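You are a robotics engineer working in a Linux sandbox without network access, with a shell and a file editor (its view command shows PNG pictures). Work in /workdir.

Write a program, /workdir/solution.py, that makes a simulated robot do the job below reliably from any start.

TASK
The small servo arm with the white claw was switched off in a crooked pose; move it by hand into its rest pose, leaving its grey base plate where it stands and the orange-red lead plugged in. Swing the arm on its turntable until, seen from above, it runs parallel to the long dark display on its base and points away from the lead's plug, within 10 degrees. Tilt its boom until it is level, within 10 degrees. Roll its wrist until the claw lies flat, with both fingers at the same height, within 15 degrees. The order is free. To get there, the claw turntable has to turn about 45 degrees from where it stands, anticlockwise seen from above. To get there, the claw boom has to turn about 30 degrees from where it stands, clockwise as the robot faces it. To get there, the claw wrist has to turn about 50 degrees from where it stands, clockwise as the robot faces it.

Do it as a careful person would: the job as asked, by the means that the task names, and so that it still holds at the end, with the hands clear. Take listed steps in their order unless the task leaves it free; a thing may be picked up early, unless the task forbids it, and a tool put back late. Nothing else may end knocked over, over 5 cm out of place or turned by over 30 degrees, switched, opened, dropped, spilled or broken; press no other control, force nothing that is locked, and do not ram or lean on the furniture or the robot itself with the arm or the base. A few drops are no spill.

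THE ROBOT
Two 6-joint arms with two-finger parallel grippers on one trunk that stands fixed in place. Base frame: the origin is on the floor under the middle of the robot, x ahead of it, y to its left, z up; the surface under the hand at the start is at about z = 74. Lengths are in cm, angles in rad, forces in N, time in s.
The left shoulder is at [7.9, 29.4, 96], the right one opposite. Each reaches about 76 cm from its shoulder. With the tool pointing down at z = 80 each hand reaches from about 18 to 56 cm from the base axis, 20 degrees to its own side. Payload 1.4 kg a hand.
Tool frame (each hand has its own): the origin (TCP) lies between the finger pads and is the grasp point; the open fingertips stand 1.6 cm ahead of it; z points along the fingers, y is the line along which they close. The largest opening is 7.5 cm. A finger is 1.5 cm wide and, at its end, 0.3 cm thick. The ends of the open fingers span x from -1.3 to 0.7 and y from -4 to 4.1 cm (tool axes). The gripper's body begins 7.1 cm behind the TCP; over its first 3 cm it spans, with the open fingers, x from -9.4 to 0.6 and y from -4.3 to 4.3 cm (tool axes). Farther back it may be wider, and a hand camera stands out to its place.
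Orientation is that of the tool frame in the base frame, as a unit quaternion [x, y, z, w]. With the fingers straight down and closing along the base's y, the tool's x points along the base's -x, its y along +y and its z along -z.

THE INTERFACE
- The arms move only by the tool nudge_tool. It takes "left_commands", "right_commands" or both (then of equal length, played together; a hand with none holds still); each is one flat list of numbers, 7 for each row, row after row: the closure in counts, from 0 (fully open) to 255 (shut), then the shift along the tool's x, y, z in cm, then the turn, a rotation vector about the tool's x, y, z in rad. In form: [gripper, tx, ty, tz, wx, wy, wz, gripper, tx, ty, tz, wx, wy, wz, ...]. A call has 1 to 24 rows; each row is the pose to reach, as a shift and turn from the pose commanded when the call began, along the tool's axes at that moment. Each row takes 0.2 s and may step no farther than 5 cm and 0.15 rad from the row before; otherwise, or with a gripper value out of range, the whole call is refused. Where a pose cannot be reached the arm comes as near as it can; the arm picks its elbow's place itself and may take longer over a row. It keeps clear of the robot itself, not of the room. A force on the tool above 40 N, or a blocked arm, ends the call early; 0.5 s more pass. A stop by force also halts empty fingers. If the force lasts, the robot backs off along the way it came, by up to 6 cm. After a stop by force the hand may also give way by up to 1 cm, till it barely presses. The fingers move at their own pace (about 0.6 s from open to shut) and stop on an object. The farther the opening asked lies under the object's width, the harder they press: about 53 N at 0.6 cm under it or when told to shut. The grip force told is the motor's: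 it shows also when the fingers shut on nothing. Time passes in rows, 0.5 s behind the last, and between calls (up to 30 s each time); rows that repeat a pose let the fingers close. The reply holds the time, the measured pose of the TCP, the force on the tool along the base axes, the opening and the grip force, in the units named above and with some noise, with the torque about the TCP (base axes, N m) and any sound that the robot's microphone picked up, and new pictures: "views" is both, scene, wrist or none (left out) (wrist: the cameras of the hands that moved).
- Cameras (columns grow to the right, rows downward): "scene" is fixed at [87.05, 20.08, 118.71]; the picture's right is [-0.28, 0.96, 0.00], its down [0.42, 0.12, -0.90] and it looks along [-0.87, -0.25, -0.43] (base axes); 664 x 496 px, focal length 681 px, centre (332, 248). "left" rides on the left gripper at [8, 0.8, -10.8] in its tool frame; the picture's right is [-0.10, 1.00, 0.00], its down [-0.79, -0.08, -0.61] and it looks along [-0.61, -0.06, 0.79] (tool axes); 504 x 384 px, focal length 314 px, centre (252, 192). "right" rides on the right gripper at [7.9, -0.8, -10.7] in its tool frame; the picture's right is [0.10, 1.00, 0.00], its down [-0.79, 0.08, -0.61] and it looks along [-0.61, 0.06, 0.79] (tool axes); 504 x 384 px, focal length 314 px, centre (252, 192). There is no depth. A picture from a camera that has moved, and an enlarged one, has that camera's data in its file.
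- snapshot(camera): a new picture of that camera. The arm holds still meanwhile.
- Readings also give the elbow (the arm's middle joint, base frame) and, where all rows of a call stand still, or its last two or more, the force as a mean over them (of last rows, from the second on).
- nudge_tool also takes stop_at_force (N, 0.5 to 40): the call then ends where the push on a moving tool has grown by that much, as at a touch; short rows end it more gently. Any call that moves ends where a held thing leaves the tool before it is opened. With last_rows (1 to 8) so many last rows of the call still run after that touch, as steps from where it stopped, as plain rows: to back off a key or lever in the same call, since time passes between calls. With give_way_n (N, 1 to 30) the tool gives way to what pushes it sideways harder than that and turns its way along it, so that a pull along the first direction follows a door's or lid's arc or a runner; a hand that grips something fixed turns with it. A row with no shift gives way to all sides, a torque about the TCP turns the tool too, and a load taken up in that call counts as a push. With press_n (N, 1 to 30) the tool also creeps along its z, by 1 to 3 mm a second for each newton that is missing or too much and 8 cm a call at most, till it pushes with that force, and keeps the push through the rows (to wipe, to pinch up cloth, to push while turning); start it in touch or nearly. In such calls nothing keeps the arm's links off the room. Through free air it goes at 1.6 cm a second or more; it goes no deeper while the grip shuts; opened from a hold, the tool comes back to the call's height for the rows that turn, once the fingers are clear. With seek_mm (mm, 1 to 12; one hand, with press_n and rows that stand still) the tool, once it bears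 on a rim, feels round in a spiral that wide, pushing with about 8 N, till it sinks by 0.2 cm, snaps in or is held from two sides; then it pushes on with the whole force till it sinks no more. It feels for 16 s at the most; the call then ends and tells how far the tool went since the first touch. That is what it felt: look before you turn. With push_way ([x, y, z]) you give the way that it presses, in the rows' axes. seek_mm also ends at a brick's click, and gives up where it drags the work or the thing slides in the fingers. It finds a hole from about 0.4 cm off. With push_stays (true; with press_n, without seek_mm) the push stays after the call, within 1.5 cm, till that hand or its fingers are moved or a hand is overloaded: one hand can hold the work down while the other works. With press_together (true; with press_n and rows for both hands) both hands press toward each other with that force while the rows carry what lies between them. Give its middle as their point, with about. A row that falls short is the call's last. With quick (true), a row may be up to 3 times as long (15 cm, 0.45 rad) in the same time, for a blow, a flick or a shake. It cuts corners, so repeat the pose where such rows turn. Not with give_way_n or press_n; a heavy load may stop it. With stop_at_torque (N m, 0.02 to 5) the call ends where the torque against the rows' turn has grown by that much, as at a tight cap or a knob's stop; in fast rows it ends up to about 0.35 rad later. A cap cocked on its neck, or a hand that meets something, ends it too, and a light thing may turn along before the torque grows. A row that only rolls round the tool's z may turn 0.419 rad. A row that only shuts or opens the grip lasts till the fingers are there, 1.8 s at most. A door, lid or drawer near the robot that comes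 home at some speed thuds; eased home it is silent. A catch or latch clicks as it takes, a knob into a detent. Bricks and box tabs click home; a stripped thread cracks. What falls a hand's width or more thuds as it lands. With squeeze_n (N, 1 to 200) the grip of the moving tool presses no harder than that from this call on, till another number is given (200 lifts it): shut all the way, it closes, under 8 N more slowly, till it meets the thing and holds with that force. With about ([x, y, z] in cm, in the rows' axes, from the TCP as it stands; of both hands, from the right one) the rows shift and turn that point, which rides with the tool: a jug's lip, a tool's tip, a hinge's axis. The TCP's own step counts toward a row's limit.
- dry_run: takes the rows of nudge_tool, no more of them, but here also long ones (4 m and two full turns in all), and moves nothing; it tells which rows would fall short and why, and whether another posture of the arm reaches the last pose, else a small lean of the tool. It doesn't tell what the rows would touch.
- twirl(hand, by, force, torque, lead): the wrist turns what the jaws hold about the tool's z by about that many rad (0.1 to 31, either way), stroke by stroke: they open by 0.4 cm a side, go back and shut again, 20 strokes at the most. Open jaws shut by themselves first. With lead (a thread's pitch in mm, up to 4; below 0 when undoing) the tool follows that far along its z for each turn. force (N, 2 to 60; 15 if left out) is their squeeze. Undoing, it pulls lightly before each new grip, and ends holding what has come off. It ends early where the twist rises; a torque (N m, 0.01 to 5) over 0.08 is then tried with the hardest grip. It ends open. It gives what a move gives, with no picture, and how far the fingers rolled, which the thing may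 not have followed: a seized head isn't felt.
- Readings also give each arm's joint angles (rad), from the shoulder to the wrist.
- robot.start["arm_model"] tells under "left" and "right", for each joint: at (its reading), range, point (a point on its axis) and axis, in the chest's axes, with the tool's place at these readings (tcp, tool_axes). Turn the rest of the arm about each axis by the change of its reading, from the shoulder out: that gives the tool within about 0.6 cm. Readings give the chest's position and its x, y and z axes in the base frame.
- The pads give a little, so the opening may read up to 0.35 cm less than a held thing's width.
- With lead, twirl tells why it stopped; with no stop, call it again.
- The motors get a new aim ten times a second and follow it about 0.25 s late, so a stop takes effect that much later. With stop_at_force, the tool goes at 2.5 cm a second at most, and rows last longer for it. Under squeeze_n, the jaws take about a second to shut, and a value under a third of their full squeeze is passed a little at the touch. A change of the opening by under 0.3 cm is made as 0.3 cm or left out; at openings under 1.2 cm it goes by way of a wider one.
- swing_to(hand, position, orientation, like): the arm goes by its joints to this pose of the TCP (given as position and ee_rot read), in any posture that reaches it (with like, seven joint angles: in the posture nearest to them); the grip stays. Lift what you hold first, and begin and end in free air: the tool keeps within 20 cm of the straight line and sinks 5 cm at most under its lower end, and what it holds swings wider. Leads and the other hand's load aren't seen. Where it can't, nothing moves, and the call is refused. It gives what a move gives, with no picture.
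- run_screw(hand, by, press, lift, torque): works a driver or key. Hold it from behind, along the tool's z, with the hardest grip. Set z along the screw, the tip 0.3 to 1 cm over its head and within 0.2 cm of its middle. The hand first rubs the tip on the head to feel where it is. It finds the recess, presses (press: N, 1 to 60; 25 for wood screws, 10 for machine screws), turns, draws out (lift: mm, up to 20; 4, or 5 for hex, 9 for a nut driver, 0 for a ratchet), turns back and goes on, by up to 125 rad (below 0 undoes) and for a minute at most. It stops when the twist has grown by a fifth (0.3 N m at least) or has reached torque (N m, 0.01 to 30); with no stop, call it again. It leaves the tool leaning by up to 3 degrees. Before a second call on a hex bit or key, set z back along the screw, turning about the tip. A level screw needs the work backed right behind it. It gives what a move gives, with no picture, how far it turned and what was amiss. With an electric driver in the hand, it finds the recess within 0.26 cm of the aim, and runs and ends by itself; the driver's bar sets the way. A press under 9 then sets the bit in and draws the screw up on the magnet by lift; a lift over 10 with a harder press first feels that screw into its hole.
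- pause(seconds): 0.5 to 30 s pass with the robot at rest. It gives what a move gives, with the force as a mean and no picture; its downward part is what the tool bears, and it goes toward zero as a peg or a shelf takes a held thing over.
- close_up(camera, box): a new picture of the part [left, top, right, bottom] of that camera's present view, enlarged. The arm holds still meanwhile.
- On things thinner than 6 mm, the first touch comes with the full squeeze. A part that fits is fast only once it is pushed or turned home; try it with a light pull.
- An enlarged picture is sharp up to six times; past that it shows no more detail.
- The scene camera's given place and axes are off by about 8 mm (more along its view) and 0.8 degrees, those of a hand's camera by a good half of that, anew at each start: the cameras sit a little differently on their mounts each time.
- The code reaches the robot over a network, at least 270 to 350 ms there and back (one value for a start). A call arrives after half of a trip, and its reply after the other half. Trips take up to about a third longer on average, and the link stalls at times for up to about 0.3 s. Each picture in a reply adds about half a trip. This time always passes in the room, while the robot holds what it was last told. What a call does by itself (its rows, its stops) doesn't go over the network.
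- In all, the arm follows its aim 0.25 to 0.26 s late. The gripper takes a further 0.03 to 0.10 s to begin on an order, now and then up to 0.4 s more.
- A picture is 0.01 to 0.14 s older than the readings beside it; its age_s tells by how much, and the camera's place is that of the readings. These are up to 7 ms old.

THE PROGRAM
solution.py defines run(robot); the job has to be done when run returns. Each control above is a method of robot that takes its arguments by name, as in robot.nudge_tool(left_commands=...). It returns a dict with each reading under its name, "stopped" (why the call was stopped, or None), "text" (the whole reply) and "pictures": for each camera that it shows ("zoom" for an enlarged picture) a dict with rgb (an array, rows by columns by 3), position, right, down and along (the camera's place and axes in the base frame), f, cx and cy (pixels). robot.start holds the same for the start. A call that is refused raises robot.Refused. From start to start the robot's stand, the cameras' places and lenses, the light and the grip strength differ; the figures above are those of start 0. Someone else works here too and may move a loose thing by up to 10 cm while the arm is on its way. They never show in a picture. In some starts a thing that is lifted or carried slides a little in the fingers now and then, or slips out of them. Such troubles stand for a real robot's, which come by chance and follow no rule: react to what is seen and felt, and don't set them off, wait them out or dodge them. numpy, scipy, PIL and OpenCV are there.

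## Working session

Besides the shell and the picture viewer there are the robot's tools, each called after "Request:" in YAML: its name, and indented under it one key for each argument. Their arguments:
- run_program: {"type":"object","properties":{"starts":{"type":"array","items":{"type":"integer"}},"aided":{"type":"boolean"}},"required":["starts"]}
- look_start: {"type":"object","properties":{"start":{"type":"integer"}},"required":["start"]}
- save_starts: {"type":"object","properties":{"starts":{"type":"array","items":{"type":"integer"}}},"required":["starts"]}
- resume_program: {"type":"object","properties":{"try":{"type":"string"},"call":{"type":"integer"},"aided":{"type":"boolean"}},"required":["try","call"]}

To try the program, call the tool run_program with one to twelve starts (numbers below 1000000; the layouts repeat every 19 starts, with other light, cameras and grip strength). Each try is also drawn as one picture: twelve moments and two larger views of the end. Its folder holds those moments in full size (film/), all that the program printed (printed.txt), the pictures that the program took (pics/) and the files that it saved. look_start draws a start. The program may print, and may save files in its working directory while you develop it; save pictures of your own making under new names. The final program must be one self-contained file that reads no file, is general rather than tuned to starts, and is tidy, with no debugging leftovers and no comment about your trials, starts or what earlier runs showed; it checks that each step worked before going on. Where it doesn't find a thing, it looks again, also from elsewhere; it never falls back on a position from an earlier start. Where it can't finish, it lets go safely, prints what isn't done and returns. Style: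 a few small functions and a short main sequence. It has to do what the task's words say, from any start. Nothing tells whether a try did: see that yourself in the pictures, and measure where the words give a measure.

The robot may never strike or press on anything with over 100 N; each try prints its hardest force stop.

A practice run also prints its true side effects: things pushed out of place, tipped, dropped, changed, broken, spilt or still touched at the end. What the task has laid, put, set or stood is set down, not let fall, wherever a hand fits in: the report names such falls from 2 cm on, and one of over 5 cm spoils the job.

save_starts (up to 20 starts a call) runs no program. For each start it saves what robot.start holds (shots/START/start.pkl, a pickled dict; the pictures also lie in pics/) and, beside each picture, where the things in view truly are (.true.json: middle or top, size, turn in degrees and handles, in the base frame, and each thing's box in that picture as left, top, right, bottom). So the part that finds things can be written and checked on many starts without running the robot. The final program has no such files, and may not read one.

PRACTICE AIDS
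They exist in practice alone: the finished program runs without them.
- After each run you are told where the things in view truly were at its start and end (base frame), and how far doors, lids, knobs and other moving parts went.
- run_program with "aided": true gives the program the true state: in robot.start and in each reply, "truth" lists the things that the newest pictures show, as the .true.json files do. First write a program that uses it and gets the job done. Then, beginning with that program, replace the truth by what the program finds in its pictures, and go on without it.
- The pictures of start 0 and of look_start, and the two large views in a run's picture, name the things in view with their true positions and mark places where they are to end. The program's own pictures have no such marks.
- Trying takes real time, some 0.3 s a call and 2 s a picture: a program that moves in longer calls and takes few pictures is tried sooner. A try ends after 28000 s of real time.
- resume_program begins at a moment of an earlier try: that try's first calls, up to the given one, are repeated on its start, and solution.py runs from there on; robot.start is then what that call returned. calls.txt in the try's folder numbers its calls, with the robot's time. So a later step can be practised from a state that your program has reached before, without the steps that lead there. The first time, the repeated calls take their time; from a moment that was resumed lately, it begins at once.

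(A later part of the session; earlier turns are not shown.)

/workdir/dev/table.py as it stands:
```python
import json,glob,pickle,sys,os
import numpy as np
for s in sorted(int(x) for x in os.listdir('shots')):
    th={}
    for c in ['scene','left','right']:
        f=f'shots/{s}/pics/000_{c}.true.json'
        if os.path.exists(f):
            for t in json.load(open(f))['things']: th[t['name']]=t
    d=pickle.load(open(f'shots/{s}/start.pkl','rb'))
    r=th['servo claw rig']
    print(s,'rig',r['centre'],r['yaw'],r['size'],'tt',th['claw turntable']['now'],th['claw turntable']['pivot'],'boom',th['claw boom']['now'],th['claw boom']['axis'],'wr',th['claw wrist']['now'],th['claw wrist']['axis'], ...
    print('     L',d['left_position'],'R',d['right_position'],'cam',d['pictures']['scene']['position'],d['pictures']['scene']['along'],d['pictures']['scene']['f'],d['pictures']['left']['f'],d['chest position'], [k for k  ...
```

```bash
cd /workdir; python3 dev/table.py | tail -32; python3 - <<'E'
import json,os
seen={}
for s in range(19):
    for c in ['scene','left','right']:
        for t in json.load(open(f'/workdir/shots/{s}/pics/000_{c}.true.json'))['things']:
            if t['name'] not in seen: seen[t['name']]=1; print(s,t)
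E
python3 - <<'E'
import cv2,numpy as np
ims=[cv2.imread(f'/workdir/shots/{s}/pics/000_{c}.png') for s in (1,2,3,4,6,10) for c in ('right','left')]
cv2.imwrite(f'/workdir/view/hands.png',np.vstack([np.hstack(ims[i:i+4]) for i in (0,4,8)]))
E
```

```text
19 rig [45.0, 5.0, 76.5] -90.0 [12.0, 11.0, 4.9] tt -45.0 [45.0, 5.0, 79.0] boom 29.9 [-0.71, 0.71, 0.0] wr 50.0 [-0.61, -0.61, 0.5] claw 17.5 plug [47.1, 10.2, 76.2] board [52.2, 33.7, 76.0]
     L [29.22, 16.12, 99.82] R [30.59, -13.31, 96.09] cam [ 92.27   9.96 107.9 ] [-0.9625 -0.1256 -0.2403] 681.4 313.8 [-0.0, 0.01, 96.0] ['test cube']
20 rig [50.0, 0.0, 76.5] -90.0 [12.0, 11.0, 4.9] tt -45.0 [50.0, 0.0, 79.0] boom 29.9 [-0.71, 0.71, 0.0] wr 50.0 [-0.61, -0.61, 0.5] claw 17.5 plug [52.1, 5.2, 76.2] board [57.2, 28.7, 76.0]
     L [31.41, 11.01, 96.13] R [29.43, -15.63, 98.96] cam [ 96.52   1.07 112.26] [-0.9462 -0.0426 -0.3207] 681.4 313.8 [-0.0, 0.0, 96.0] []
21 rig [50.0, 5.0, 76.5] -90.0 [12.0, 11.0, 4.9] tt -45.0 [50.0, 5.0, 79.0] boom 29.9 [-0.71, 0.71, 0.0] wr 50.0 [-0.61, -0.61, 0.5] claw 17.5 plug [52.1, 10.2, 76.2] board [57.2, 33.7, 76.0]
     L [31.54, 10.91, 96.12] R [31.13, -11.85, 96.13] cam [ 89.35 -24.03 121.72] [-0.8108  0.3667 -0.4561] 681.4 313.8 [0.01, 0.02, 96.0] []
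38 rig [45.0, 5.0, 76.5] -90.0 [12.0, 11.0, 4.9] tt -45.0 [45.0, 5.0, 79.0] boom 29.9 [-0.71, 0.71, 0.0] wr 50.0 [-0.61, -0.61, 0.5] claw 17.5 plug [47.1, 10.2, 76.2] board [52.2, 33.7, 76.0]
     L [29.44, 15.64, 99.12] R [25.47, -9.78, 100.99] cam [ 90.3    4.13 116.42] [-0.9178 -0.0123 -0.3969] 681.4 313.8 [-0.01, 0.01, 95.99] ['tilt knob']
39 rig [50.0, 0.0, 76.5] -90.0 [12.0, 11.0, 4.9] tt -45.0 [50.0, 0.0, 79.0] boom 29.9 [-0.71, 0.71, 0.0] wr 50.0 [-0.61, -0.61, 0.5] claw 17.5 plug [52.1, 5.2, 76.2] board [57.2, 28.7, 76.0]
     L [31.38, 10.95, 96.12] R [30.37, -13.59, 99.45] cam [ 94.94 -11.73 114.55] [-0.9206  0.148  -0.3614] 681.4 313.8 [-0.02, 0.0, 95.97] ['tilt knob']
40 rig [50.0, 5.0, 76.5] -90.0 [12.0, 11.0, 4.9] tt -45.0 [50.0, 5.0, 79.0] boom 29.9 [-0.71, 0.71, 0.0] wr 50.0 [-0.61, -0.61, 0.5] claw 17.5 plug [52.1, 10.2, 76.2] board [57.2, 33.7, 76.0]
     L [25.68, 46.58, 100.31] R [30.48, -13.62, 96.13] cam [ 28.9   90.09 112.29] [ 0.0587 -0.9801 -0.1895] 681.4 313.8 [0.0, 0.0, 96.01] ['tilt wire']
1000 rig [50.0, 0.0, 76.5] -90.0 [12.0, 11.0, 4.9] tt -45.0 [50.0, 0.0, 79.0] boom 29.9 [-0.71, 0.71, 0.0] wr 50.0 [-0.61, -0.61, 0.5] claw 17.5 plug None board [57.2, 28.7, 76.0]
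     L [26.53, 7.11, 98.9] R [34.96, -18.09, 96.06] cam [ 98.41  -5.42 107.51] [-0.9732 -0.0135 -0.2296] 681.4 313.8 [0.01, -0.01, 96.02] []
1001 rig [50.0, 5.0, 76.5] -90.0 [12.0, 11.0, 4.9] tt -45.0 [50.0, 5.0, 79.0] boom 29.9 [-0.71, 0.71, 0.0] wr 50.0 [-0.61, -0.61, 0.5] claw 17.5 plug [52.1, 10.2, 76.2] board [57.2, 33.7, 76.0]
     L [29.46, 15.62, 100.1] R [31.53, -10.82, 96.16] cam [ 92.4  -16.28 116.96] [-0.8815  0.2528 -0.3988] 681.4 313.8 [-0.01, 0.01, 95.99] []
1002 rig [50.0, 0.0, 76.5] -90.0 [12.0, 11.0, 4.9] tt -45.0 [50.0, 0.0, 79.0] boom 29.9 [-0.71, 0.71, 0.0] wr 50.0 [-0.61, -0.61, 0.5] claw 17.5 plug [52.1, 5.2, 76.2] board [57.2, 28.7, 76.0]
     L [25.81, 8.57, 101.36] R [34.27, -19.38, 96.06] cam [ 37.64  59.28 106.91] [-0.0485 -0.9809 -0.1883] 681.4 313.8 [-0.01, 0.01, 96.02] ['test cube']
1003 rig [50.0, 5.0, 76.5] -90.0 [12.0, 11.0, 4.9] tt -45.0 [50.0, 5.0, 79.0] boom 29.9 [-0.71, 0.71, 0.0] wr 50.0 [-0.61, -0.61, 0.5] claw 17.5 plug [52.1, 10.2, 76.2] board [57.2, 33.7, 76.0]
     L [30.97, 12.34, 96.16] R [25.57, -9.08, 101.98] cam [ 97.08   6.77 110.  ] [-0.9587 -0.056  -0.2788] 681.4 313.8 [-0.0, -0.01, 96.01] ['tilt knob']
50000 rig [50.0, 5.0, 76.5] -90.0 [12.0, 11.0, 4.9] tt -45.0 [50.0, 5.0, 79.0] boom 29.9 [-0.71, 0.71, 0.0] wr 50.0 [-0.61, -0.61, 0.5] claw 17.5 plug [52.1, 10.2, 76.2] board [57.2, 33.7, 76.0]
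     L [31.12, 12.26, 96.12] R [25.25, -9.99, 100.89] cam [ 39.99  61.77 119.38] [-0.0755 -0.9235 -0.376 ] 681.4 313.8 [0.01, 0.01, 95.99] ['tilt knob']
50001 rig [50.0, 0.0, 76.5] -90.0 [12.0, 11.0, 4.9] tt -45.0 [50.0, 0.0, 79.0] boom 29.9 [-0.71, 0.71, 0.0] wr 50.0 [-0.61, -0.61, 0.5] claw 17.5 plug [52.1, 5.2, 76.2] board [57.2, 28.7, 76.0]
     L [31.07, 12.15, 96.04] R [30.77, -13.06, 96.09] cam [ 95.69   6.94 113.47] [-0.9337 -0.1041 -0.3426] 681.4 313.8 [0.01, -0.01, 96.03] ['tilt knob', 'tilt wire']
50002 rig [50.0, 5.0, 76.5] -90.0 [12.0, 11.0, 4.9] tt -45.0 [50.0, 5.0, 79.0] boom 29.9 [-0.71, 0.71, 0.0] wr 50.0 [-0.61, -0.61, 0.5] claw 17.5 plug [52.1, 10.2, 76.2] board None
     L [25.36, 9.93, 102.07] R [30.13, -14.64, 102.57] cam [ 94.26 -17.79 117.65] [-0.8876  0.2339 -0.3968] 681.4 313.8 [0.01, -0.0, 96.03] []
999990 rig [50.0, 0.0, 76.5] -90.0 [12.0, 11.0, 4.9] tt -45.0 [50.0, 0.0, 79.0] boom 29.9 [-0.71, 0.71, 0.0] wr 50.0 [-0.61, -0.61, 0.5] claw 17.5 plug [52.1, 5.2, 76.2] board [57.2, 28.7, 76.0]
     L [31.45, 11.75, 96.08] R [35.25, -17.63, 96.04] cam [ 95.08  -7.14 116.93] [-0.9128  0.0568 -0.4044] 681.4 313.8 [-0.0, -0.0, 96.0] ['test cube']
999991 rig [50.0, 5.0, 76.5] -90.0 [12.0, 11.0, 4.9] tt -45.0 [50.0, 5.0, 79.0] boom 29.9 [-0.71, 0.71, 0.0] wr 50.0 [-0.61, -0.61, 0.5] claw 17.5 plug [52.1, 10.2, 76.2] board [57.2, 33.7, 76.0]
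     L [31.32, 11.14, 96.15] R [31.59, -11.05, 96.13] cam [ 88.33 -26.2  121.02] [-0.7962  0.4109 -0.4441] 681.4 313.8 [0.01, -0.01, 96.02] []
999992 rig [45.0, 5.0, 76.5] -90.0 [12.0, 11.0, 4.9] tt -45.0 [45.0, 5.0, 79.0] boom 29.9 [-0.71, 0.71, 0.0] wr 50.0 [-0.61, -0.61, 0.5] claw 17.5 plug [47.1, 10.2, 76.2] board [52.2, 33.7, 76.0]
     L [29.99, 14.52, 96.1] R [32.15, -9.16, 96.17] cam [ 31.4   65.03 111.97] [-0.0242 -0.9659 -0.2577] 681.4 313.8 [-0.0, -0.0, 96.0] ['tilt knob']
0 {'name': 'claw turntable', 'centre': [44.7, 5.2, 81.5], 'moves': 'turns', 'axis': [0.0, 0.0, 1.0], 'pivot': [45.0, 5.0, 79.0], 'now': -45.0, 'shut_open': [-75.0, 75.0], 'box': [274, 373, 331, 455]}
0 {'name': 'claw boom', 'centre': [41.5, 2.8, 84.9], 'moves': 'turns', 'axis': [-0.71, 0.71, 0.0], 'pivot': [45.0, 5.0, 82.6], 'now': 29.9, 'shut_open': [-25.0, 50.0], 'box': [250, 319, 339, 432]}
0 {'name': 'claw wrist', 'centre': [38.8, -1.9, 86.6], 'moves': 'turns', 'axis': [-0.61, -0.61, 0.5], 'pivot': [45.0, 5.0, 82.6], 'now': 50.0, 'shut_open': [-75.0, 75.0], 'box': [227, 287, 279, 338]}
0 {'name': 'claw thumb', 'centre': [37.9, -3.7, 91.0], 'moves': 'turns', 'axis': [-0.31, 0.77, 0.56], 'pivot': [39.2, -1.7, 88.6], 'now': 17.5, 'shut_open': [0.0, 35.0], 'box': [209, 228, 255, 311]}
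0 {'name': 'claw finger', 'centre': [35.0, -3.0, 88.3], 'moves': 'turns', 'axis': [0.31, -0.77, -0.56], 'pivot': [37.8, -1.3, 87.2], 'now': 17.5, 'shut_open': [0.0, 35.0], 'box': [234, 243, 266, 316]}
0 {'name': 'servo lead rig plug', 'centre': [47.1, 10.2, 76.2], 'size': [0.3, 1.2, 1.2], 'yaw': -90.0, 'tilt': 0, 'foot_top_z': [75.6, 76.8], 'box': [347, 484, 355, 496]}
0 {'name': 'servo claw rig', 'centre': [45.0, 5.0, 76.5], 'size': [12.0, 11.0, 4.9], 'yaw': -90.0, 'tilt': 0, 'foot_top_z': [74.0, 78.9], 'box': [218, 424, 378, 496]}
0 {'name': 'roll knob', 'centre': [49.4, 34.4, 76.9], 'handles': [[49.3, 34.4, 77.2]], 'moves': 'turns', 'axis': [0.0, 0.0, 1.0], 'pivot': [49.3, 34.4, 76.0], 'now': -0.0, 'shut_open': [-150.0, 150.0]}
0 {'name': 'claw knob', 'centre': [53.3, 29.4, 76.9], 'handles': [[53.3, 29.4, 77.2]], 'moves': 'turns', 'axis': [0.0, 0.0, 1.0], 'pivot': [53.3, 29.4, 76.0], 'now': 0.0, 'shut_open': [-150.0, 150.0]}
0 {'name': 'pan knob', 'centre': [47.4, 36.9, 76.9], 'handles': [[47.4, 36.9, 77.2]], 'moves': 'turns', 'axis': [0.0, 0.0, 1.0], 'pivot': [47.4, 36.9, 76.0], 'now': 0.0, 'shut_open': [-150.0, 150.0]}
0 {'name': 'knob board', 'centre': [52.2, 33.7, 76.0], 'size': [14.7, 9.1, 4.1], 'yaw': -52.0, 'tilt': 0, 'foot_top_z': [74.0, 78.1]}
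0 {'name': 'servo lead', 'centre': [60.1, 26.6, 76.0], 'corners': [[69.0, 40.2, 77.6], [64.3, 41.7, 81.9], [47.1, 10.1, 77.5], [47.1, 10.1, 77.5]], 'top_z': 83.0, 'box': [349, 478, 382, 496]}
0 {'name': 'crocodile clip', 'centre': [55.0, 41.2, 80.0], 'size': [6.0, 3.6, 1.3], 'yaw': -142.0, 'tilt': 0, 'foot_top_z': [79.3, 80.6]}
0 {'name': 'claw wire', 'centre': [56.6, 39.4, 79.8], 'corners': [[59.7, 42.9, 80.1], [54.9, 41.6, 81.0], [57.9, 33.8, 78.0], [57.9, 33.8, 78.0]], 'top_z': 81.0}
0 {'name': 'roll wire', 'centre': [55.3, 41.6, 79.3], 'corners': [[60.5, 43.5, 80.1], [60.1, 43.6, 80.3], [52.4, 38.5, 77.5], [52.3, 37.7, 77.0]], 'top_z': 80.4}
1 {'name': 'tilt knob', 'centre': [56.3, 26.9, 76.9], 'handles': [[56.3, 26.9, 77.2]], 'moves': 'turns', 'axis': [0.0, 0.0, 1.0], 'pivot': [56.3, 26.9, 76.0], 'now': -50.0, 'shut_open': [-150.0, 150.0]}
1 {'name': 'pan wire', 'centre': [60.5, 36.5, 79.4], 'corners': [[67.1, 34.4, 80.1], [67.1, 34.4, 80.1], [56.7, 37.1, 77.6], [54.8, 34.5, 76.1]], 'top_z': 81.4}
1 {'name': 'tilt wire', 'centre': [64.9, 33.0, 80.1], 'corners': [[70.5, 35.6, 80.1], [70.2, 36.0, 80.9], [59.6, 28.7, 77.1], [59.6, 28.7, 77.1]], 'top_z': 81.9}
5 {'name': 'weight disc', 'centre': [64.8, 41.3, 76.8], 'size': [13.9, 13.9, 4.8], 'yaw': -102.0, 'tilt': 0, 'foot_top_z': [74.4, 79.2]}
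7 {'name': 'test cube', 'centre': [70.0, -33.5, 74.8], 'size': [1.6, 1.6, 1.6], 'yaw': -78.0, 'tilt': 0, 'foot_top_z': [74.0, 75.6]}
```

View /workdir/view/hands.png

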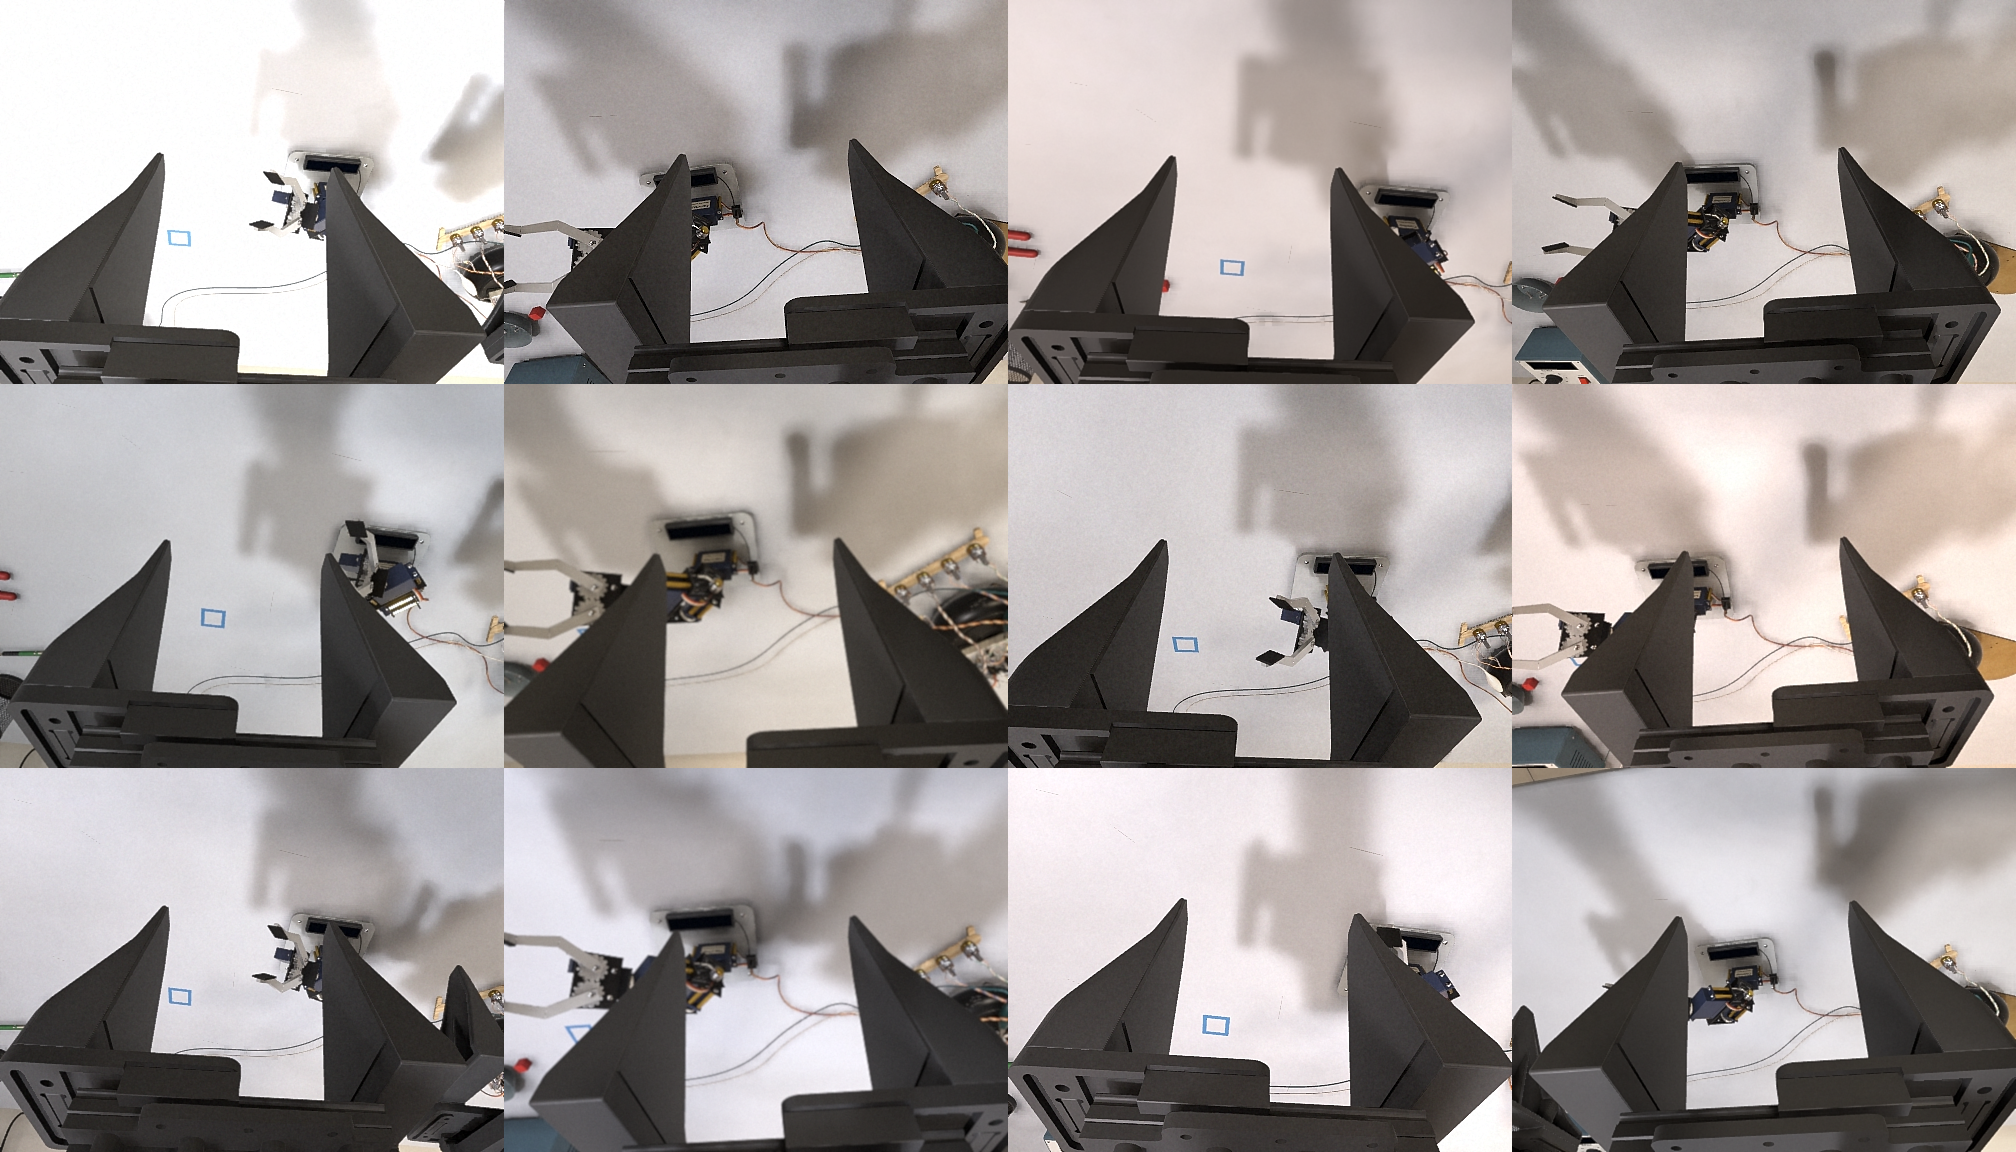

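```bash
cd /workdir; python3 - <<'E'
import pickle,numpy as np
from scipy.spatial.transform import Rotation as R
np.set_printoptions(precision=3,suppress=True)
for s in range(8):
    d=pickle.load(open(f'shots/{s}/start.pkl','rb'))
    for h in ('left','right'):
        Rm=R.from_quat(d[h+'_ee_rot']).as_matrix(); p=np.array(d[h+'_position']); c=d['pictures'][h]
        print(s,h,Rm.T@(c['position']-p),Rm.T@c['along'],Rm.T@c['right'],c['f'],c['cx'],c['cy'])
E
cat > solution.py <<'E'
import numpy as np, pickle
def run(robot):
    s=robot.start
    th={t['name']:t for t in s['truth']} if isinstance(s['truth'],list) else None
    print(type(s['truth']))
    if th is None:
        print(s['truth'].keys()); th={t['name']:t for t in s['truth']['things']}
    c=s['pictures']['scene']
    def proj(p):
        d=np.array(p)-c['position']; return np.array([c['cx']+c['f']*d@c['right']/(d@c['along']),c['cy']+c['f']*d@c['down']/(d@c['along'])])
    out=[]
    for name,w in (('claw boom',190),('claw wrist',85),('claw turntable',90)):
        u,v=proj(th[name]['centre'])
        if name=='claw wrist': v-=20
        if name=='claw turntable': v+=15
        h=w*496/664
        v=min(v,496-h)
        r=robot.close_up(camera='scene',box=[int(u-w),int(v-h),int(u+w),int(v+h)])
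        z=r['pictures']['zoom']; print(name,{k:(v if k!='rgb' else v.shape) for k,v in z.items()},r['time'])
        out.append(r)
    pickle.dump((s,out),open('views.pkl','wb'))
E
```

```text
0 left [  7.928   0.748 -10.798] [-0.608 -0.061  0.791] [-0.098  0.995  0.002] 313.8 252.0 192.0
0 right [  7.984  -0.78  -10.66 ] [-0.609  0.059  0.791] [0.097 0.995 0.001] 313.8 252.0 192.0
1 left [  8.034   0.842 -10.787] [-0.609 -0.059  0.791] [-0.097  0.995  0.   ] 313.8 252.0 192.0
1 right [  7.946  -0.825 -10.722] [-0.61  0.06  0.79] [ 0.096  0.995 -0.   ] 313.8 252.0 192.0
2 left [  8.015   0.839 -10.763] [-0.61  -0.058  0.79 ] [-0.097  0.995 -0.001] 313.8 252.0 192.0
2 right [  7.926  -0.814 -10.714] [-0.611  0.06   0.79 ] [ 0.098  0.995 -0.   ] 313.8 252.0 192.0
3 left [  8.      0.84  -10.785] [-0.609 -0.059  0.791] [-0.098  0.995 -0.   ] 313.8 252.0 192.0
3 right [  7.941  -0.831 -10.731] [-0.609  0.061  0.791] [ 0.097  0.995 -0.002] 313.8 252.0 192.0
4 left [  7.807   0.848 -10.632] [-0.609 -0.059  0.791] [-0.096  0.995  0.   ] 313.8 252.0 192.0
4 right [  7.974  -0.83  -10.698] [-0.608  0.059  0.792] [ 0.096  0.995 -0.   ] 313.8 252.0 192.0
5 left [  7.923   0.845 -10.784] [-0.609 -0.061  0.791] [-0.098  0.995  0.001] 313.8 252.0 192.0
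5 right [  7.976  -0.866 -10.711] [-0.609  0.06   0.791] [ 0.099  0.995 -0.   ] 313.8 252.0 192.0
6 left [  7.982   0.829 -10.787] [-0.607 -0.059  0.792] [-0.097  0.995 -0.   ] 313.8 252.0 192.0
6 right [  7.998  -0.824 -10.688] [-0.608  0.061  0.792] [ 0.099  0.995 -0.001] 313.8 252.0 192.0
7 left [  8.08    0.784 -10.74 ] [-0.61 -0.06  0.79] [-0.097  0.995  0.   ] 313.8 252.0 192.0
7 right [  7.91   -0.78  -10.731] [-0.608  0.061  0.791] [ 0.097  0.995 -0.002] 313.8 252.0 192.0
```

Request:
run_program:
  starts: [1,3,21,40]
  aided: true

```text
start 1: the program crashed; ended at 1 s after 1 calls; force stops 0; side effects: none; picture: runs/003_start1/film.png
truly, at the start (base frame, cm): claw turntable middle [49.7, 0.2, 81.5], turned to -45.0 degrees (shut -75.0, open 75.0); claw boom middle [46.5, -2.2, 84.9], turned to 29.9 degrees (shut -25.0, open 50.0); claw wrist middle [43.8, -6.9, 86.6], turned to 50.0 degrees (shut -75.0, open 75.0); claw thumb middle [42.9, -8.7, 91.0], turned to 17.5 degrees (shut 0.0, open 35.0); claw finger middle [40.0, -8.0, 88.3], turned to 17.5 degrees (shut 0.0, open 35.0); servo lead rig plug middle [52.1, 5.2, 76.2], turned -90.0 degrees; servo claw rig middle [50.0, 0.0, 76.5], turned -90.0 degrees; tilt knob middle [56.3, 26.9, 76.9], turned to -50.0 degrees (shut -150.0, open 150.0); pan knob middle [52.4, 31.9, 76.9], turned to 0.0 degrees (shut -150.0, open 150.0); claw knob middle [58.3, 24.4, 76.9], turned to 0.0 degrees (shut -150.0, open 150.0); knob board middle [57.2, 28.7, 76.0], turned -52.0 degrees; servo lead middle [65.1, 21.6, 76.0]; claw wire middle [61.6, 34.4, 79.8]; crocodile clip middle [65.9, 28.8, 79.3], turned -142.0 degrees; pan wire middle [60.5, 36.5, 79.4]; tilt wire middle [64.9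, 33.0, 80.1]
truly, at the end (base frame, cm): claw turntable middle [49.7, 0.2, 81.5], turned to -45.0 degrees (shut -75.0, open 75.0); claw boom middle [46.5, -2.2, 84.9], turned to 29.9 degrees (shut -25.0, open 50.0); claw wrist middle [43.8, -6.9, 86.6], turned to 50.0 degrees (shut -75.0, open 75.0); claw thumb middle [42.9, -8.7, 91.0], turned to 17.5 degrees (shut 0.0, open 35.0); claw finger middle [40.0, -8.0, 88.3], turned to 17.5 degrees (shut 0.0, open 35.0); servo lead rig plug middle [52.1, 5.2, 76.2], turned -90.0 degrees; servo claw rig middle [50.0, 0.0, 76.5], turned -90.0 degrees; tilt knob middle [56.3, 26.9, 76.9], turned to -50.0 degrees (shut -150.0, open 150.0); pan knob middle [52.4, 31.9, 76.9], turned to 0.0 degrees (shut -150.0, open 150.0); claw knob middle [58.3, 24.4, 76.9], turned to 0.0 degrees (shut -150.0, open 150.0); knob board middle [57.2, 28.7, 76.0], turned -52.0 degrees; servo lead middle [65.1, 21.6, 76.0]; claw wire middle [61.6, 34.4, 79.8]; crocodile clip middle [65.9, 28.8, 79.3], turned -142.0 degrees; pan wire middle [60.5, 36.5, 79.4]; tilt wire middle [64.9, 33.0, 80.1]
truly, parts that move: claw turntable turns from -75 (shut) to 75 (open) degrees: -45 at the start, -45 to -45 on the way, -45 at the end; claw boom turns from -25 (shut) to 50 (open) degrees: 29.9 at the start, 29.9 to 29.9 on the way, 29.9 at the end; claw wrist turns from -75 (shut) to 75 (open) degrees: 50 at the start, 50 to 50 on the way, 50 at the end; claw thumb turns from 0 (shut) to 35 (open) degrees: 17.5 at the start, 17.5 to 17.5 on the way, 17.5 at the end; claw finger turns from 0 (shut) to 35 (open) degrees: 17.5 at the start, 17.5 to 17.5 on the way, 17.5 at the end; tilt knob turns from -150 (shut) to 150 (open) degrees: -50 at the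 start, -50 to -50 on the way, -50 at the end; pan knob turns from -150 (shut) to 150 (open) degrees: 0 at the start, 0 to 0 on the way, 0 at the end; claw knob turns from -150 (shut) to 150 (open) degrees: 0 at the start, 0 to 0 on the way, 0 at the end
<class 'list'>
Traceback (most recent call last):
  File "solution.py", line 19, in run
    z=r['pictures']['zoom']; print(name,{k:(v if k!='rgb' else v.shape) for k,v in z.items()},r['time'])
                                                                                              ~^^^^^^^^
KeyError: 'time'

start 3: the program crashed; ended at 1 s after 1 calls; force stops 0; side effects: none; picture: runs/003_start3/film.png
truly, at the start (base frame, cm): claw turntable middle [44.7, 5.3, 81.5], turned to -45.0 degrees (shut -75.0, open 75.0); claw boom middle [41.5, 2.8, 84.9], turned to 29.9 degrees (shut -25.0, open 50.0); claw wrist middle [38.8, -1.9, 86.6], turned to 50.0 degrees (shut -75.0, open 75.0); claw thumb middle [37.9, -3.7, 91.0], turned to 17.5 degrees (shut 0.0, open 35.0); claw finger middle [35.0, -2.9, 88.3], turned to 17.5 degrees (shut 0.0, open 35.0); servo lead rig plug middle [47.1, 10.2, 76.2], turned -90.0 degrees; servo claw rig middle [45.0, 5.0, 76.5], turned -90.0 degrees; claw knob middle [53.3, 29.4, 76.9], turned to 0.0 degrees (shut -150.0, open 150.0); tilt knob middle [51.3, 31.9, 76.9], turned to -50.0 degrees (shut -150.0, open 150.0); roll knob middle [49.4, 34.4, 76.9], turned to -0.0 degrees (shut -150.0, open 150.0); pan knob middle [47.4, 36.9, 76.9], turned to 0.0 degrees (shut -150.0, open 150.0); knob board middle [52.2, 33.7, 76.0], turned -52.0 degrees; servo lead middle [60.1, 26.6, 76.0]; crocodile clip middle [55.0, 41.2, 80.0], turned -142.0 degrees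; claw wire middle [56.6, 39.4, 79.8]; roll wire middle [55.3, 41.6, 79.3]
truly, at the end (base frame, cm): claw turntable middle [44.7, 5.3, 81.5], turned to -45.0 degrees (shut -75.0, open 75.0); claw boom middle [41.5, 2.8, 84.9], turned to 29.9 degrees (shut -25.0, open 50.0); claw wrist middle [38.8, -1.9, 86.6], turned to 50.0 degrees (shut -75.0, open 75.0); claw thumb middle [37.9, -3.7, 91.0], turned to 17.5 degrees (shut 0.0, open 35.0); claw finger middle [35.0, -2.9, 88.3], turned to 17.5 degrees (shut 0.0, open 35.0); servo lead rig plug middle [47.1, 10.2, 76.2], turned -90.0 degrees; servo claw rig middle [45.0, 5.0, 76.5], turned -90.0 degrees; claw knob middle [53.3, 29.4, 76.9], turned to 0.0 degrees (shut -150.0, open 150.0); tilt knob middle [51.3, 31.9, 76.9], turned to -50.0 degrees (shut -150.0, open 150.0); roll knob middle [49.4, 34.4, 76.9], turned to -0.0 degrees (shut -150.0, open 150.0); pan knob middle [47.4, 36.9, 76.9], turned to 0.0 degrees (shut -150.0, open 150.0); knob board middle [52.2, 33.7, 76.0], turned -52.0 degrees; servo lead middle [60.1, 26.6, 76.0]; crocodile clip middle [55.0, 41.2, 80.0], turned -142.0 degrees; claw wire middle [56.6, 39.4, 79.8]; roll wire middle [55.3, 41.6, 79.3]
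truly, parts that move: claw turntable turns from -75 (shut) to 75 (open) degrees: -45 at the start, -45 to -45 on the way, -45 at the end; claw boom turns from -25 (shut) to 50 (open) degrees: 29.9 at the start, 29.9 to 29.9 on the way, 29.9 at the end; claw wrist turns from -75 (shut) to 75 (open) degrees: 50 at the start, 50 to 50 on the way, 50 at the end; claw thumb turns from 0 (shut) to 35 (open) degrees: 17.5 at the start, 17.5 to 17.5 on the way, 17.5 at the end; claw finger turns from 0 (shut) to 35 (open) degrees: 17.5 at the start, 17.5 to 17.5 on the way, 17.5 at the end; claw knob turns from -150 (shut) to 150 (open) degrees: 0 at the start, 0 to 0 on the way, 0 at the end; tilt knob turns from -150 (shut) to 150 (open) degrees: -50 at the start, -50 to -50 on the way, -50 at the end; roll knob turns from -150 (shut) to 150 (open) degrees: -0 at the start, -0 to -0 on the way, -0 at the end
<class 'list'>
Traceback (most recent call last):
  File "solution.py", line 19, in run
    z=r['pictures']['zoom']; print(name,{k:(v if k!='rgb' else v.shape) for k,v in z.items()},r['time'])
                                                                                              ~^^^^^^^^
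KeyError: 'time'

start 21: the program crashed; ended at 0 s after 1 calls; force stops 0; side effects: none; picture: runs/003_start21/film.png
truly, at the start (base frame, cm): claw turntable middle [49.7, 5.2, 81.5], turned to -45.0 degrees (shut -75.0, open 75.0); claw boom middle [46.5, 2.8, 84.9], turned to 29.9 degrees (shut -25.0, open 50.0); claw wrist middle [43.8, -1.9, 86.6], turned to 50.0 degrees (shut -75.0, open 75.0); claw finger middle [40.0, -3.0, 88.3], turned to 17.5 degrees (shut 0.0, open 35.0); claw thumb middle [42.9, -3.7, 91.0], turned to 17.5 degrees (shut 0.0, open 35.0); servo claw rig middle [50.0, 5.0, 76.5], turned -90.0 degrees; servo lead rig plug middle [52.1, 10.2, 76.2], turned -90.0 degrees; roll knob middle [54.4, 34.4, 76.9], turned to -0.0 degrees (shut -150.0, open 150.0); pan knob middle [52.4, 36.9, 76.9], turned to 0.0 degrees (shut -150.0, open 150.0); knob board middle [57.2, 33.7, 76.0], turned -52.0 degrees; servo lead middle [65.1, 26.6, 76.0]; crocodile clip middle [60.0, 41.2, 80.0], turned -142.0 degrees; claw wire middle [61.6, 39.4, 79.8]
truly, at the end (base frame, cm): claw turntable middle [49.7, 5.2, 81.5], turned to -45.0 degrees (shut -75.0, open 75.0); claw boom middle [46.5, 2.8, 84.9], turned to 29.9 degrees (shut -25.0, open 50.0); claw wrist middle [43.8, -1.9, 86.6], turned to 50.0 degrees (shut -75.0, open 75.0); claw finger middle [40.0, -3.0, 88.3], turned to 17.5 degrees (shut 0.0, open 35.0); claw thumb middle [42.9, -3.7, 91.0], turned to 17.5 degrees (shut 0.0, open 35.0); servo claw rig middle [50.0, 5.0, 76.5], turned -90.0 degrees; servo lead rig plug middle [52.1, 10.2, 76.2], turned -90.0 degrees; roll knob middle [54.4, 34.4, 76.9], turned to -0.0 degrees (shut -150.0, open 150.0);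 pan knob middle [52.4, 36.9, 76.9], turned to 0.0 degrees (shut -150.0, open 150.0); knob board middle [57.2, 33.7, 76.0], turned -52.0 degrees; servo lead middle [65.1, 26.6, 76.0]; crocodile clip middle [60.0, 41.2, 80.0], turned -142.0 degrees; claw wire middle [61.6, 39.4, 79.8]
truly, parts that move: claw turntable turns from -75 (shut) to 75 (open) degrees: -45 at the start, -45 to -45 on the way, -45 at the end; claw boom turns from -25 (shut) to 50 (open) degrees: 29.9 at the start, 29.9 to 29.9 on the way, 29.9 at the end; claw wrist turns from -75 (shut) to 75 (open) degrees: 50 at the start, 50 to 50 on the way, 50 at the end; claw finger turns from 0 (shut) to 35 (open) degrees: 17.5 at the start, 17.5 to 17.5 on the way, 17.5 at the end; claw thumb turns from 0 (shut) to 35 (open) degrees: 17.5 at the start, 17.5 to 17.5 on the way, 17.5 at the end; roll knob turns from -150 (shut) to 150 (open) degrees: -0 at the start, -0 to -0 on the way, -0 at the end; pan knob turns from -150 (shut) to 150 (open) degrees: 0 at the start, 0 to 0 on the way, 0 at the end
<class 'list'>
Traceback (most recent call last):
  File "solution.py", line 19, in run
    z=r['pictures']['zoom']; print(name,{k:(v if k!='rgb' else v.shape) for k,v in z.items()},r['time'])
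                                                                                              ~^^^^^^^^
KeyError: 'time'

start 40: the program crashed; ended at 1 s after 1 calls; force stops 0; side effects: none; picture: runs/003_start40/film.png
truly, at the start (base frame, cm): claw turntable middle [49.7, 5.3, 81.5], turned to -45.0 degrees (shut -75.0, open 75.0); claw boom middle [46.5, 2.8, 84.9], turned to 29.9 degrees (shut -25.0, open 50.0); claw wrist middle [43.8, -1.9, 86.6], turned to 50.0 degrees (shut -75.0, open 75.0); claw finger middle [40.0, -2.9, 88.3], turned to 17.5 degrees (shut 0.0, open 35.0); claw thumb middle [42.9, -3.7, 91.0], turned to 17.5 degrees (shut 0.0, open 35.0); servo claw rig middle [50.0, 5.0, 76.5], turned -90.0 degrees; pan knob middle [52.4, 36.9, 76.9], turned to 0.0 degrees (shut -150.0, open 150.0); servo lead rig plug middle [52.1, 10.2, 76.2], turned -90.0 degrees; roll knob middle [54.4, 34.4, 76.9], turned to -0.0 degrees (shut -150.0, open 150.0); crocodile clip middle [60.0, 41.2, 80.0], turned -142.0 degrees; roll wire middle [60.3, 41.6, 79.3]; pan wire middle [60.5, 41.5, 79.4]; knob board middle [57.2, 33.7, 76.0], turned -52.0 degrees; claw wire middle [61.6, 39.4, 79.8]; claw knob middle [58.3, 29.4, 76.9], turned to 0.0 degrees (shut -150.0, open 150.0); tilt wire middle [64.9, 38.0, 80.1]
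truly, at the end (base frame, cm): claw turntable middle [49.7, 5.3, 81.5], turned to -45.0 degrees (shut -75.0, open 75.0); claw boom middle [46.5, 2.8, 84.9], turned to 29.9 degrees (shut -25.0, open 50.0); claw wrist middle [43.8, -1.9, 86.6], turned to 50.0 degrees (shut -75.0, open 75.0); claw finger middle [40.0, -2.9, 88.3], turned to 17.5 degrees (shut 0.0, open 35.0); claw thumb middle [42.9, -3.7, 91.0], turned to 17.5 degrees (shut 0.0, open 35.0); servo claw rig middle [50.0, 5.0, 76.5], turned -90.0 degrees; pan knob middle [52.4, 36.9, 76.9], turned to 0.0 degrees (shut -150.0, open 150.0); servo lead rig plug middle [52.1, 10.2, 76.2], turned -90.0 degrees; roll knob middle [54.4, 34.4, 76.9], turned to -0.0 degrees (shut -150.0, open 150.0); crocodile clip middle [60.0, 41.2, 80.0], turned -142.0 degrees; roll wire middle [60.3, 41.6, 79.3]; pan wire middle [60.5, 41.5, 79.4]; knob board middle [57.2, 33.7, 76.0], turned -52.0 degrees; claw wire middle [61.6, 39.4, 79.8]; claw knob middle [58.3, 29.4, 76.9], turned to 0.0 degrees (shut -150.0, open 150.0); tilt wire middle [64.9, 38.0, 80.1]
truly, parts that move: claw turntable turns from -75 (shut) to 75 (open) degrees: -45 at the start, -45 to -45 on the way, -45 at the end; claw boom turns from -25 (shut) to 50 (open) degrees: 29.9 at the start, 29.9 to 29.9 on the way, 29.9 at the end; claw wrist turns from -75 (shut) to 75 (open) degrees: 50 at the start, 50 to 50 on the way, 50 at the end; claw finger turns from 0 (shut) to 35 (open) degrees: 17.5 at the start, 17.5 to 17.5 on the way, 17.5 at the end; claw thumb turns from 0 (shut) to 35 (open) degrees: 17.5 at the start, 17.5 to 17.5 on the way, 17.5 at the end; pan knob turns from -150 (shut) to 150 (open) degrees: 0 at the start, 0 to 0 on the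 way, 0 at the end; roll knob turns from -150 (shut) to 150 (open) degrees: -0 at the start, -0 to -0 on the way, -0 at the end; claw knob turns from -150 (shut) to 150 (open) degrees: 0 at the start, 0 to 0 on the way, 0 at the end
<class 'list'>
Traceback (most recent call last):
  File "solution.py", line 19, in run
    z=r['pictures']['zoom']; print(name,{k:(v if k!='rgb' else v.shape) for k,v in z.items()},r['time'])
                                                                                              ~^^^^^^^^
KeyError: 'time'
```

```bash
cd /workdir; sed -i "s/,r\['time'\])/,list(r.keys()))/" solution.py
```

```text
(no output)
```

Request:
run_program:
  starts: [1,21]
  aided: true

```text
start 1: the program ran to its end; ended at 2 s after 3 calls; force stops 0; side effects: none; picture: runs/004_start1/film.png
truly, at the start (base frame, cm): claw turntable middle [49.7, 0.2, 81.5], turned to -45.0 degrees (shut -75.0, open 75.0); claw boom middle [46.5, -2.2, 84.9], turned to 29.9 degrees (shut -25.0, open 50.0); claw wrist middle [43.8, -6.9, 86.6], turned to 50.0 degrees (shut -75.0, open 75.0); claw thumb middle [42.9, -8.7, 91.0], turned to 17.5 degrees (shut 0.0, open 35.0); claw finger middle [40.0, -8.0, 88.3], turned to 17.5 degrees (shut 0.0, open 35.0); servo lead rig plug middle [52.1, 5.2, 76.2], turned -90.0 degrees; servo claw rig middle [50.0, 0.0, 76.5], turned -90.0 degrees; tilt knob middle [56.3, 26.9, 76.9], turned to -50.0 degrees (shut -150.0, open 150.0); pan knob middle [52.4, 31.9, 76.9], turned to 0.0 degrees (shut -150.0, open 150.0); claw knob middle [58.3, 24.4, 76.9], turned to 0.0 degrees (shut -150.0, open 150.0); knob board middle [57.2, 28.7, 76.0], turned -52.0 degrees; servo lead middle [65.1, 21.6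, 76.0]; claw wire middle [61.6, 34.4, 79.8]; crocodile clip middle [65.9, 28.8, 79.3], turned -142.0 degrees; pan wire middle [60.5, 36.5, 79.4]; tilt wire middle [64.9, 33.0, 80.1]
truly, at the end (base frame, cm): claw turntable middle [49.7, 0.2, 81.5], turned to -45.0 degrees (shut -75.0, open 75.0); claw boom middle [46.5, -2.2, 84.9], turned to 29.9 degrees (shut -25.0, open 50.0); claw wrist middle [43.8, -6.9, 86.6], turned to 50.0 degrees (shut -75.0, open 75.0); claw thumb middle [42.9, -8.7, 91.0], turned to 17.5 degrees (shut 0.0, open 35.0); claw finger middle [40.0, -8.0, 88.3], turned to 17.5 degrees (shut 0.0, open 35.0); servo lead rig plug middle [52.1, 5.2, 76.2], turned -90.0 degrees; servo claw rig middle [50.0, 0.0, 76.5], turned -90.0 degrees; tilt knob middle [56.3, 26.9, 76.9], turned to -50.0 degrees (shut -150.0, open 150.0); pan knob middle [52.4, 31.9, 76.9], turned to 0.0 degrees (shut -150.0, open 150.0); claw knob middle [58.3, 24.4, 76.9], turned to 0.0 degrees (shut -150.0, open 150.0); knob board middle [57.2, 28.7, 76.0], turned -52.0 degrees; servo lead middle [65.1, 21.6, 76.0]; claw wire middle [61.6, 34.4, 79.8]; crocodile clip middle [65.9, 28.8, 79.3], turned -142.0 degrees; pan wire middle [60.5, 36.5, 79.4]; tilt wire middle [64.9, 33.0, 80.1]
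truly, parts that move: claw turntable turns from -75 (shut) to 75 (open) degrees: -45 at the start, -45 to -45 on the way, -45 at the end; claw boom turns from -25 (shut) to 50 (open) degrees: 29.9 at the start, 29.9 to 29.9 on the way, 29.9 at the end; claw wrist turns from -75 (shut) to 75 (open) degrees: 50 at the start, 50 to 50 on the way, 50 at the end; claw thumb turns from 0 (shut) to 35 (open) degrees: 17.5 at the start, 17.5 to 17.5 on the way, 17.5 at the end; claw finger turns from 0 (shut) to 35 (open) degrees: 17.5 at the start, 17.5 to 17.5 on the way, 17.5 at the end; tilt knob turns from -150 (shut) to 150 (open) degrees: -50 at the start, -50 to -50 on the way, -50 at the end; pan knob turns from -150 (shut) to 150 (open) degrees: 0 at the start, 0 to 0 on the way, 0 at the end; claw knob turns from -150 (shut) to 150 (open) degrees: 0 at the start, 0 to 0 on the way, 0 at the end
<class 'list'>
claw boom {'position': array([ 34.67,  60.18, 116.91]), 'right': array([-1.    ,  0.0034,  0.    ]), 'down': array([ 0.0011,  0.3228, -0.9465]), 'along': array([-0.0032, -0.9464, -0.3228]), 'f': 1190.6, 'cx': 539.9, 'cy': 74.1, 'age_s': 0.027, 'rgb': (496, 664, 3)} ['stopped', 'text', '1.75 times; it has an f, cx and cy of its own', 'truth', 'pictures']
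claw wrist {'position': array([ 34.67,  60.18, 116.91]), 'right': array([-1.    ,  0.0034,  0.    ]), 'down': array([ 0.0011,  0.3228, -0.9465]), 'along': array([-0.0032, -0.9464, -0.3228]), 'f': 2661.1, 'cx': 675.7, 'cy': 70.3, 'age_s': 0.042, 'rgb': (496, 664, 3)} ['stopped', 'text', '3.91 times; it has an f, cx and cy of its own', 'truth', 'pictures']
claw turntable {'position': array([ 34.67,  60.18, 116.91]), 'right': array([-1.    ,  0.0034,  0.    ]), 'down': array([ 0.0011,  0.3228, -0.9465]), 'along': array([-0.0032, -0.9464, -0.3228]), 'f': 2513.5, 'cx': 896.4, 'cy': -327.5, 'age_s': 0.03, 'rgb': (496, 664, 3)} ['stopped', 'text', '3.69 times; it has an f, cx and cy of its own', 'truth', 'pictures']

start 21: the program ran to its end; ended at 2 s after 3 calls; force stops 0; side effects: none; picture: runs/004_start21/film.png
truly, at the start (base frame, cm): claw turntable middle [49.7, 5.2, 81.5], turned to -45.0 degrees (shut -75.0, open 75.0); claw boom middle [46.5, 2.8, 84.9], turned to 29.9 degrees (shut -25.0, open 50.0); claw wrist middle [43.8, -1.9, 86.6], turned to 50.0 degrees (shut -75.0, open 75.0); claw finger middle [40.0, -3.0, 88.3], turned to 17.5 degrees (shut 0.0, open 35.0); claw thumb middle [42.9, -3.7, 91.0], turned to 17.5 degrees (shut 0.0, open 35.0); servo claw rig middle [50.0, 5.0, 76.5], turned -90.0 degrees; servo lead rig plug middle [52.1, 10.2, 76.2], turned -90.0 degrees; roll knob middle [54.4, 34.4, 76.9], turned to -0.0 degrees (shut -150.0, open 150.0); pan knob middle [52.4, 36.9, 76.9], turned to 0.0 degrees (shut -150.0, open 150.0); knob board middle [57.2, 33.7, 76.0], turned -52.0 degrees; servo lead middle [65.1, 26.6, 76.0]; crocodile clip middle [60.0, 41.2, 80.0], turned -142.0 degrees; claw wire middle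 [61.6, 39.4, 79.8]
truly, at the end (base frame, cm): claw turntable middle [49.7, 5.2, 81.5], turned to -45.0 degrees (shut -75.0, open 75.0); claw boom middle [46.5, 2.8, 84.9], turned to 29.9 degrees (shut -25.0, open 50.0); claw wrist middle [43.8, -1.9, 86.6], turned to 50.0 degrees (shut -75.0, open 75.0); claw finger middle [40.0, -3.0, 88.3], turned to 17.5 degrees (shut 0.0, open 35.0); claw thumb middle [42.9, -3.7, 91.0], turned to 17.5 degrees (shut 0.0, open 35.0); servo claw rig middle [50.0, 5.0, 76.5], turned -90.0 degrees; servo lead rig plug middle [52.1, 10.2, 76.2], turned -90.0 degrees; roll knob middle [54.4, 34.4, 76.9], turned to -0.0 degrees (shut -150.0, open 150.0); pan knob middle [52.4, 36.9, 76.9], turned to 0.0 degrees (shut -150.0, open 150.0); knob board middle [57.2, 33.7, 76.0], turned -52.0 degrees; servo lead middle [65.1, 26.6, 76.0]; crocodile clip middle [60.0, 41.2, 80.0], turned -142.0 degrees; claw wire middle [61.6, 39.4, 79.8]
truly, parts that move: claw turntable turns from -75 (shut) to 75 (open) degrees: -45 at the start, -45 to -45 on the way, -45 at the end; claw boom turns from -25 (shut) to 50 (open) degrees: 29.9 at the start, 29.9 to 29.9 on the way, 29.9 at the end; claw wrist turns from -75 (shut) to 75 (open) degrees: 50 at the start, 50 to 50 on the way, 50 at the end; claw finger turns from 0 (shut) to 35 (open) degrees: 17.5 at the start, 17.5 to 17.5 on the way, 17.5 at the end; claw thumb turns from 0 (shut) to 35 (open) degrees: 17.5 at the start, 17.5 to 17.5 on the way, 17.5 at the end; roll knob turns from -150 (shut) to 150 (open) degrees: -0 at the start, -0 to -0 on the way, -0 at the end; pan knob turns from -150 (shut) to 150 (open) degrees: 0 at the start, 0 to 0 on the way, 0 at the end
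<class 'list'>
claw boom {'position': array([ 89.35, -24.03, 121.72]), 'right': array([0.4121, 0.9111, 0.    ]), 'down': array([ 0.4156, -0.188 , -0.8899]), 'along': array([-0.8108,  0.3667, -0.4561]), 'f': 1190.0, 'cx': 201.0, 'cy': 62.9, 'age_s': 0.063, 'rgb': (496, 664, 3)} ['stopped', 'text', '1.75 times; it has an f, cx and cy of its own', 'truth', 'pictures']
claw wrist {'position': array([ 89.35, -24.03, 121.72]), 'right': array([0.4121, 0.9111, 0.    ]), 'down': array([ 0.4156, -0.188 , -0.8899]), 'along': array([-0.8108,  0.3667, -0.4561]), 'f': 2661.1, 'cx': 273.4, 'cy': -27.3, 'age_s': 0.076, 'rgb': (496, 664, 3)} ['stopped', 'text', '3.91 times; it has an f, cx and cy of its own', 'truth', 'pictures']
claw turntable {'position': array([ 89.35, -24.03, 121.72]), 'right': array([0.4121, 0.9111, 0.    ]), 'down': array([ 0.4156, -0.188 , -0.8899]), 'along': array([-0.8108,  0.3667, -0.4561]), 'f': 2503.4, 'cx': -86.8, 'cy': -371.1, 'age_s': 0.069, 'rgb': (496, 664, 3)} ['stopped', 'text', '3.67 times; it has an f, cx and cy of its own', 'truth', 'pictures']
```

```bash
cd /workdir; ls -R runs/004_start1 | head -40; cat runs/004_start1/calls.txt; cat > dev/mont.py <<'E'
import sys,cv2,numpy as np
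out=sys.argv[1]; cols=int(sys.argv[2]); fs=sys.argv[3:]
ims=[cv2.imread(f) for f in fs]
h=max(i.shape[0] for i in ims); w=max(i.shape[1] for i in ims)
ims=[cv2.copyMakeBorder(i,0,h-i.shape[0],0,w-i.shape[1],cv2.BORDER_CONSTANT) for i in ims]
while len(ims)%cols: ims.append(np.zeros_like(ims[0]))
cv2.imwrite(out,np.vstack([np.hstack(ims[i:i+cols]) for i in range(0,len(ims),cols)]))
E
python3 dev/mont.py view/a.png 3 runs/004_start1/pics/*zoom*.png runs/004_start21/pics/*zoom*.png
```

```text
runs/004_start1:
calls.txt
film
film.png
pics
printed.txt
solution.py
views.pkl

runs/004_start1/film:
00_0s.png
01_0s.png
02_0s.png
03_0s.png
04_0s.png
05_0s.png
06_2s.png
07_2s.png
08_2s.png
09_2s.png
10_2s.png
11_2s.png

runs/004_start1/pics:
000_left.json
000_left.png
000_right.json
000_right.png
000_scene.json
000_scene.png
001_zoom.json
001_zoom.png
002_zoom.json
002_zoom.png
003_zoom.json
003_zoom.png
1 0.2 s close_up
2 0.8 s close_up
3 1.3 s close_up
```

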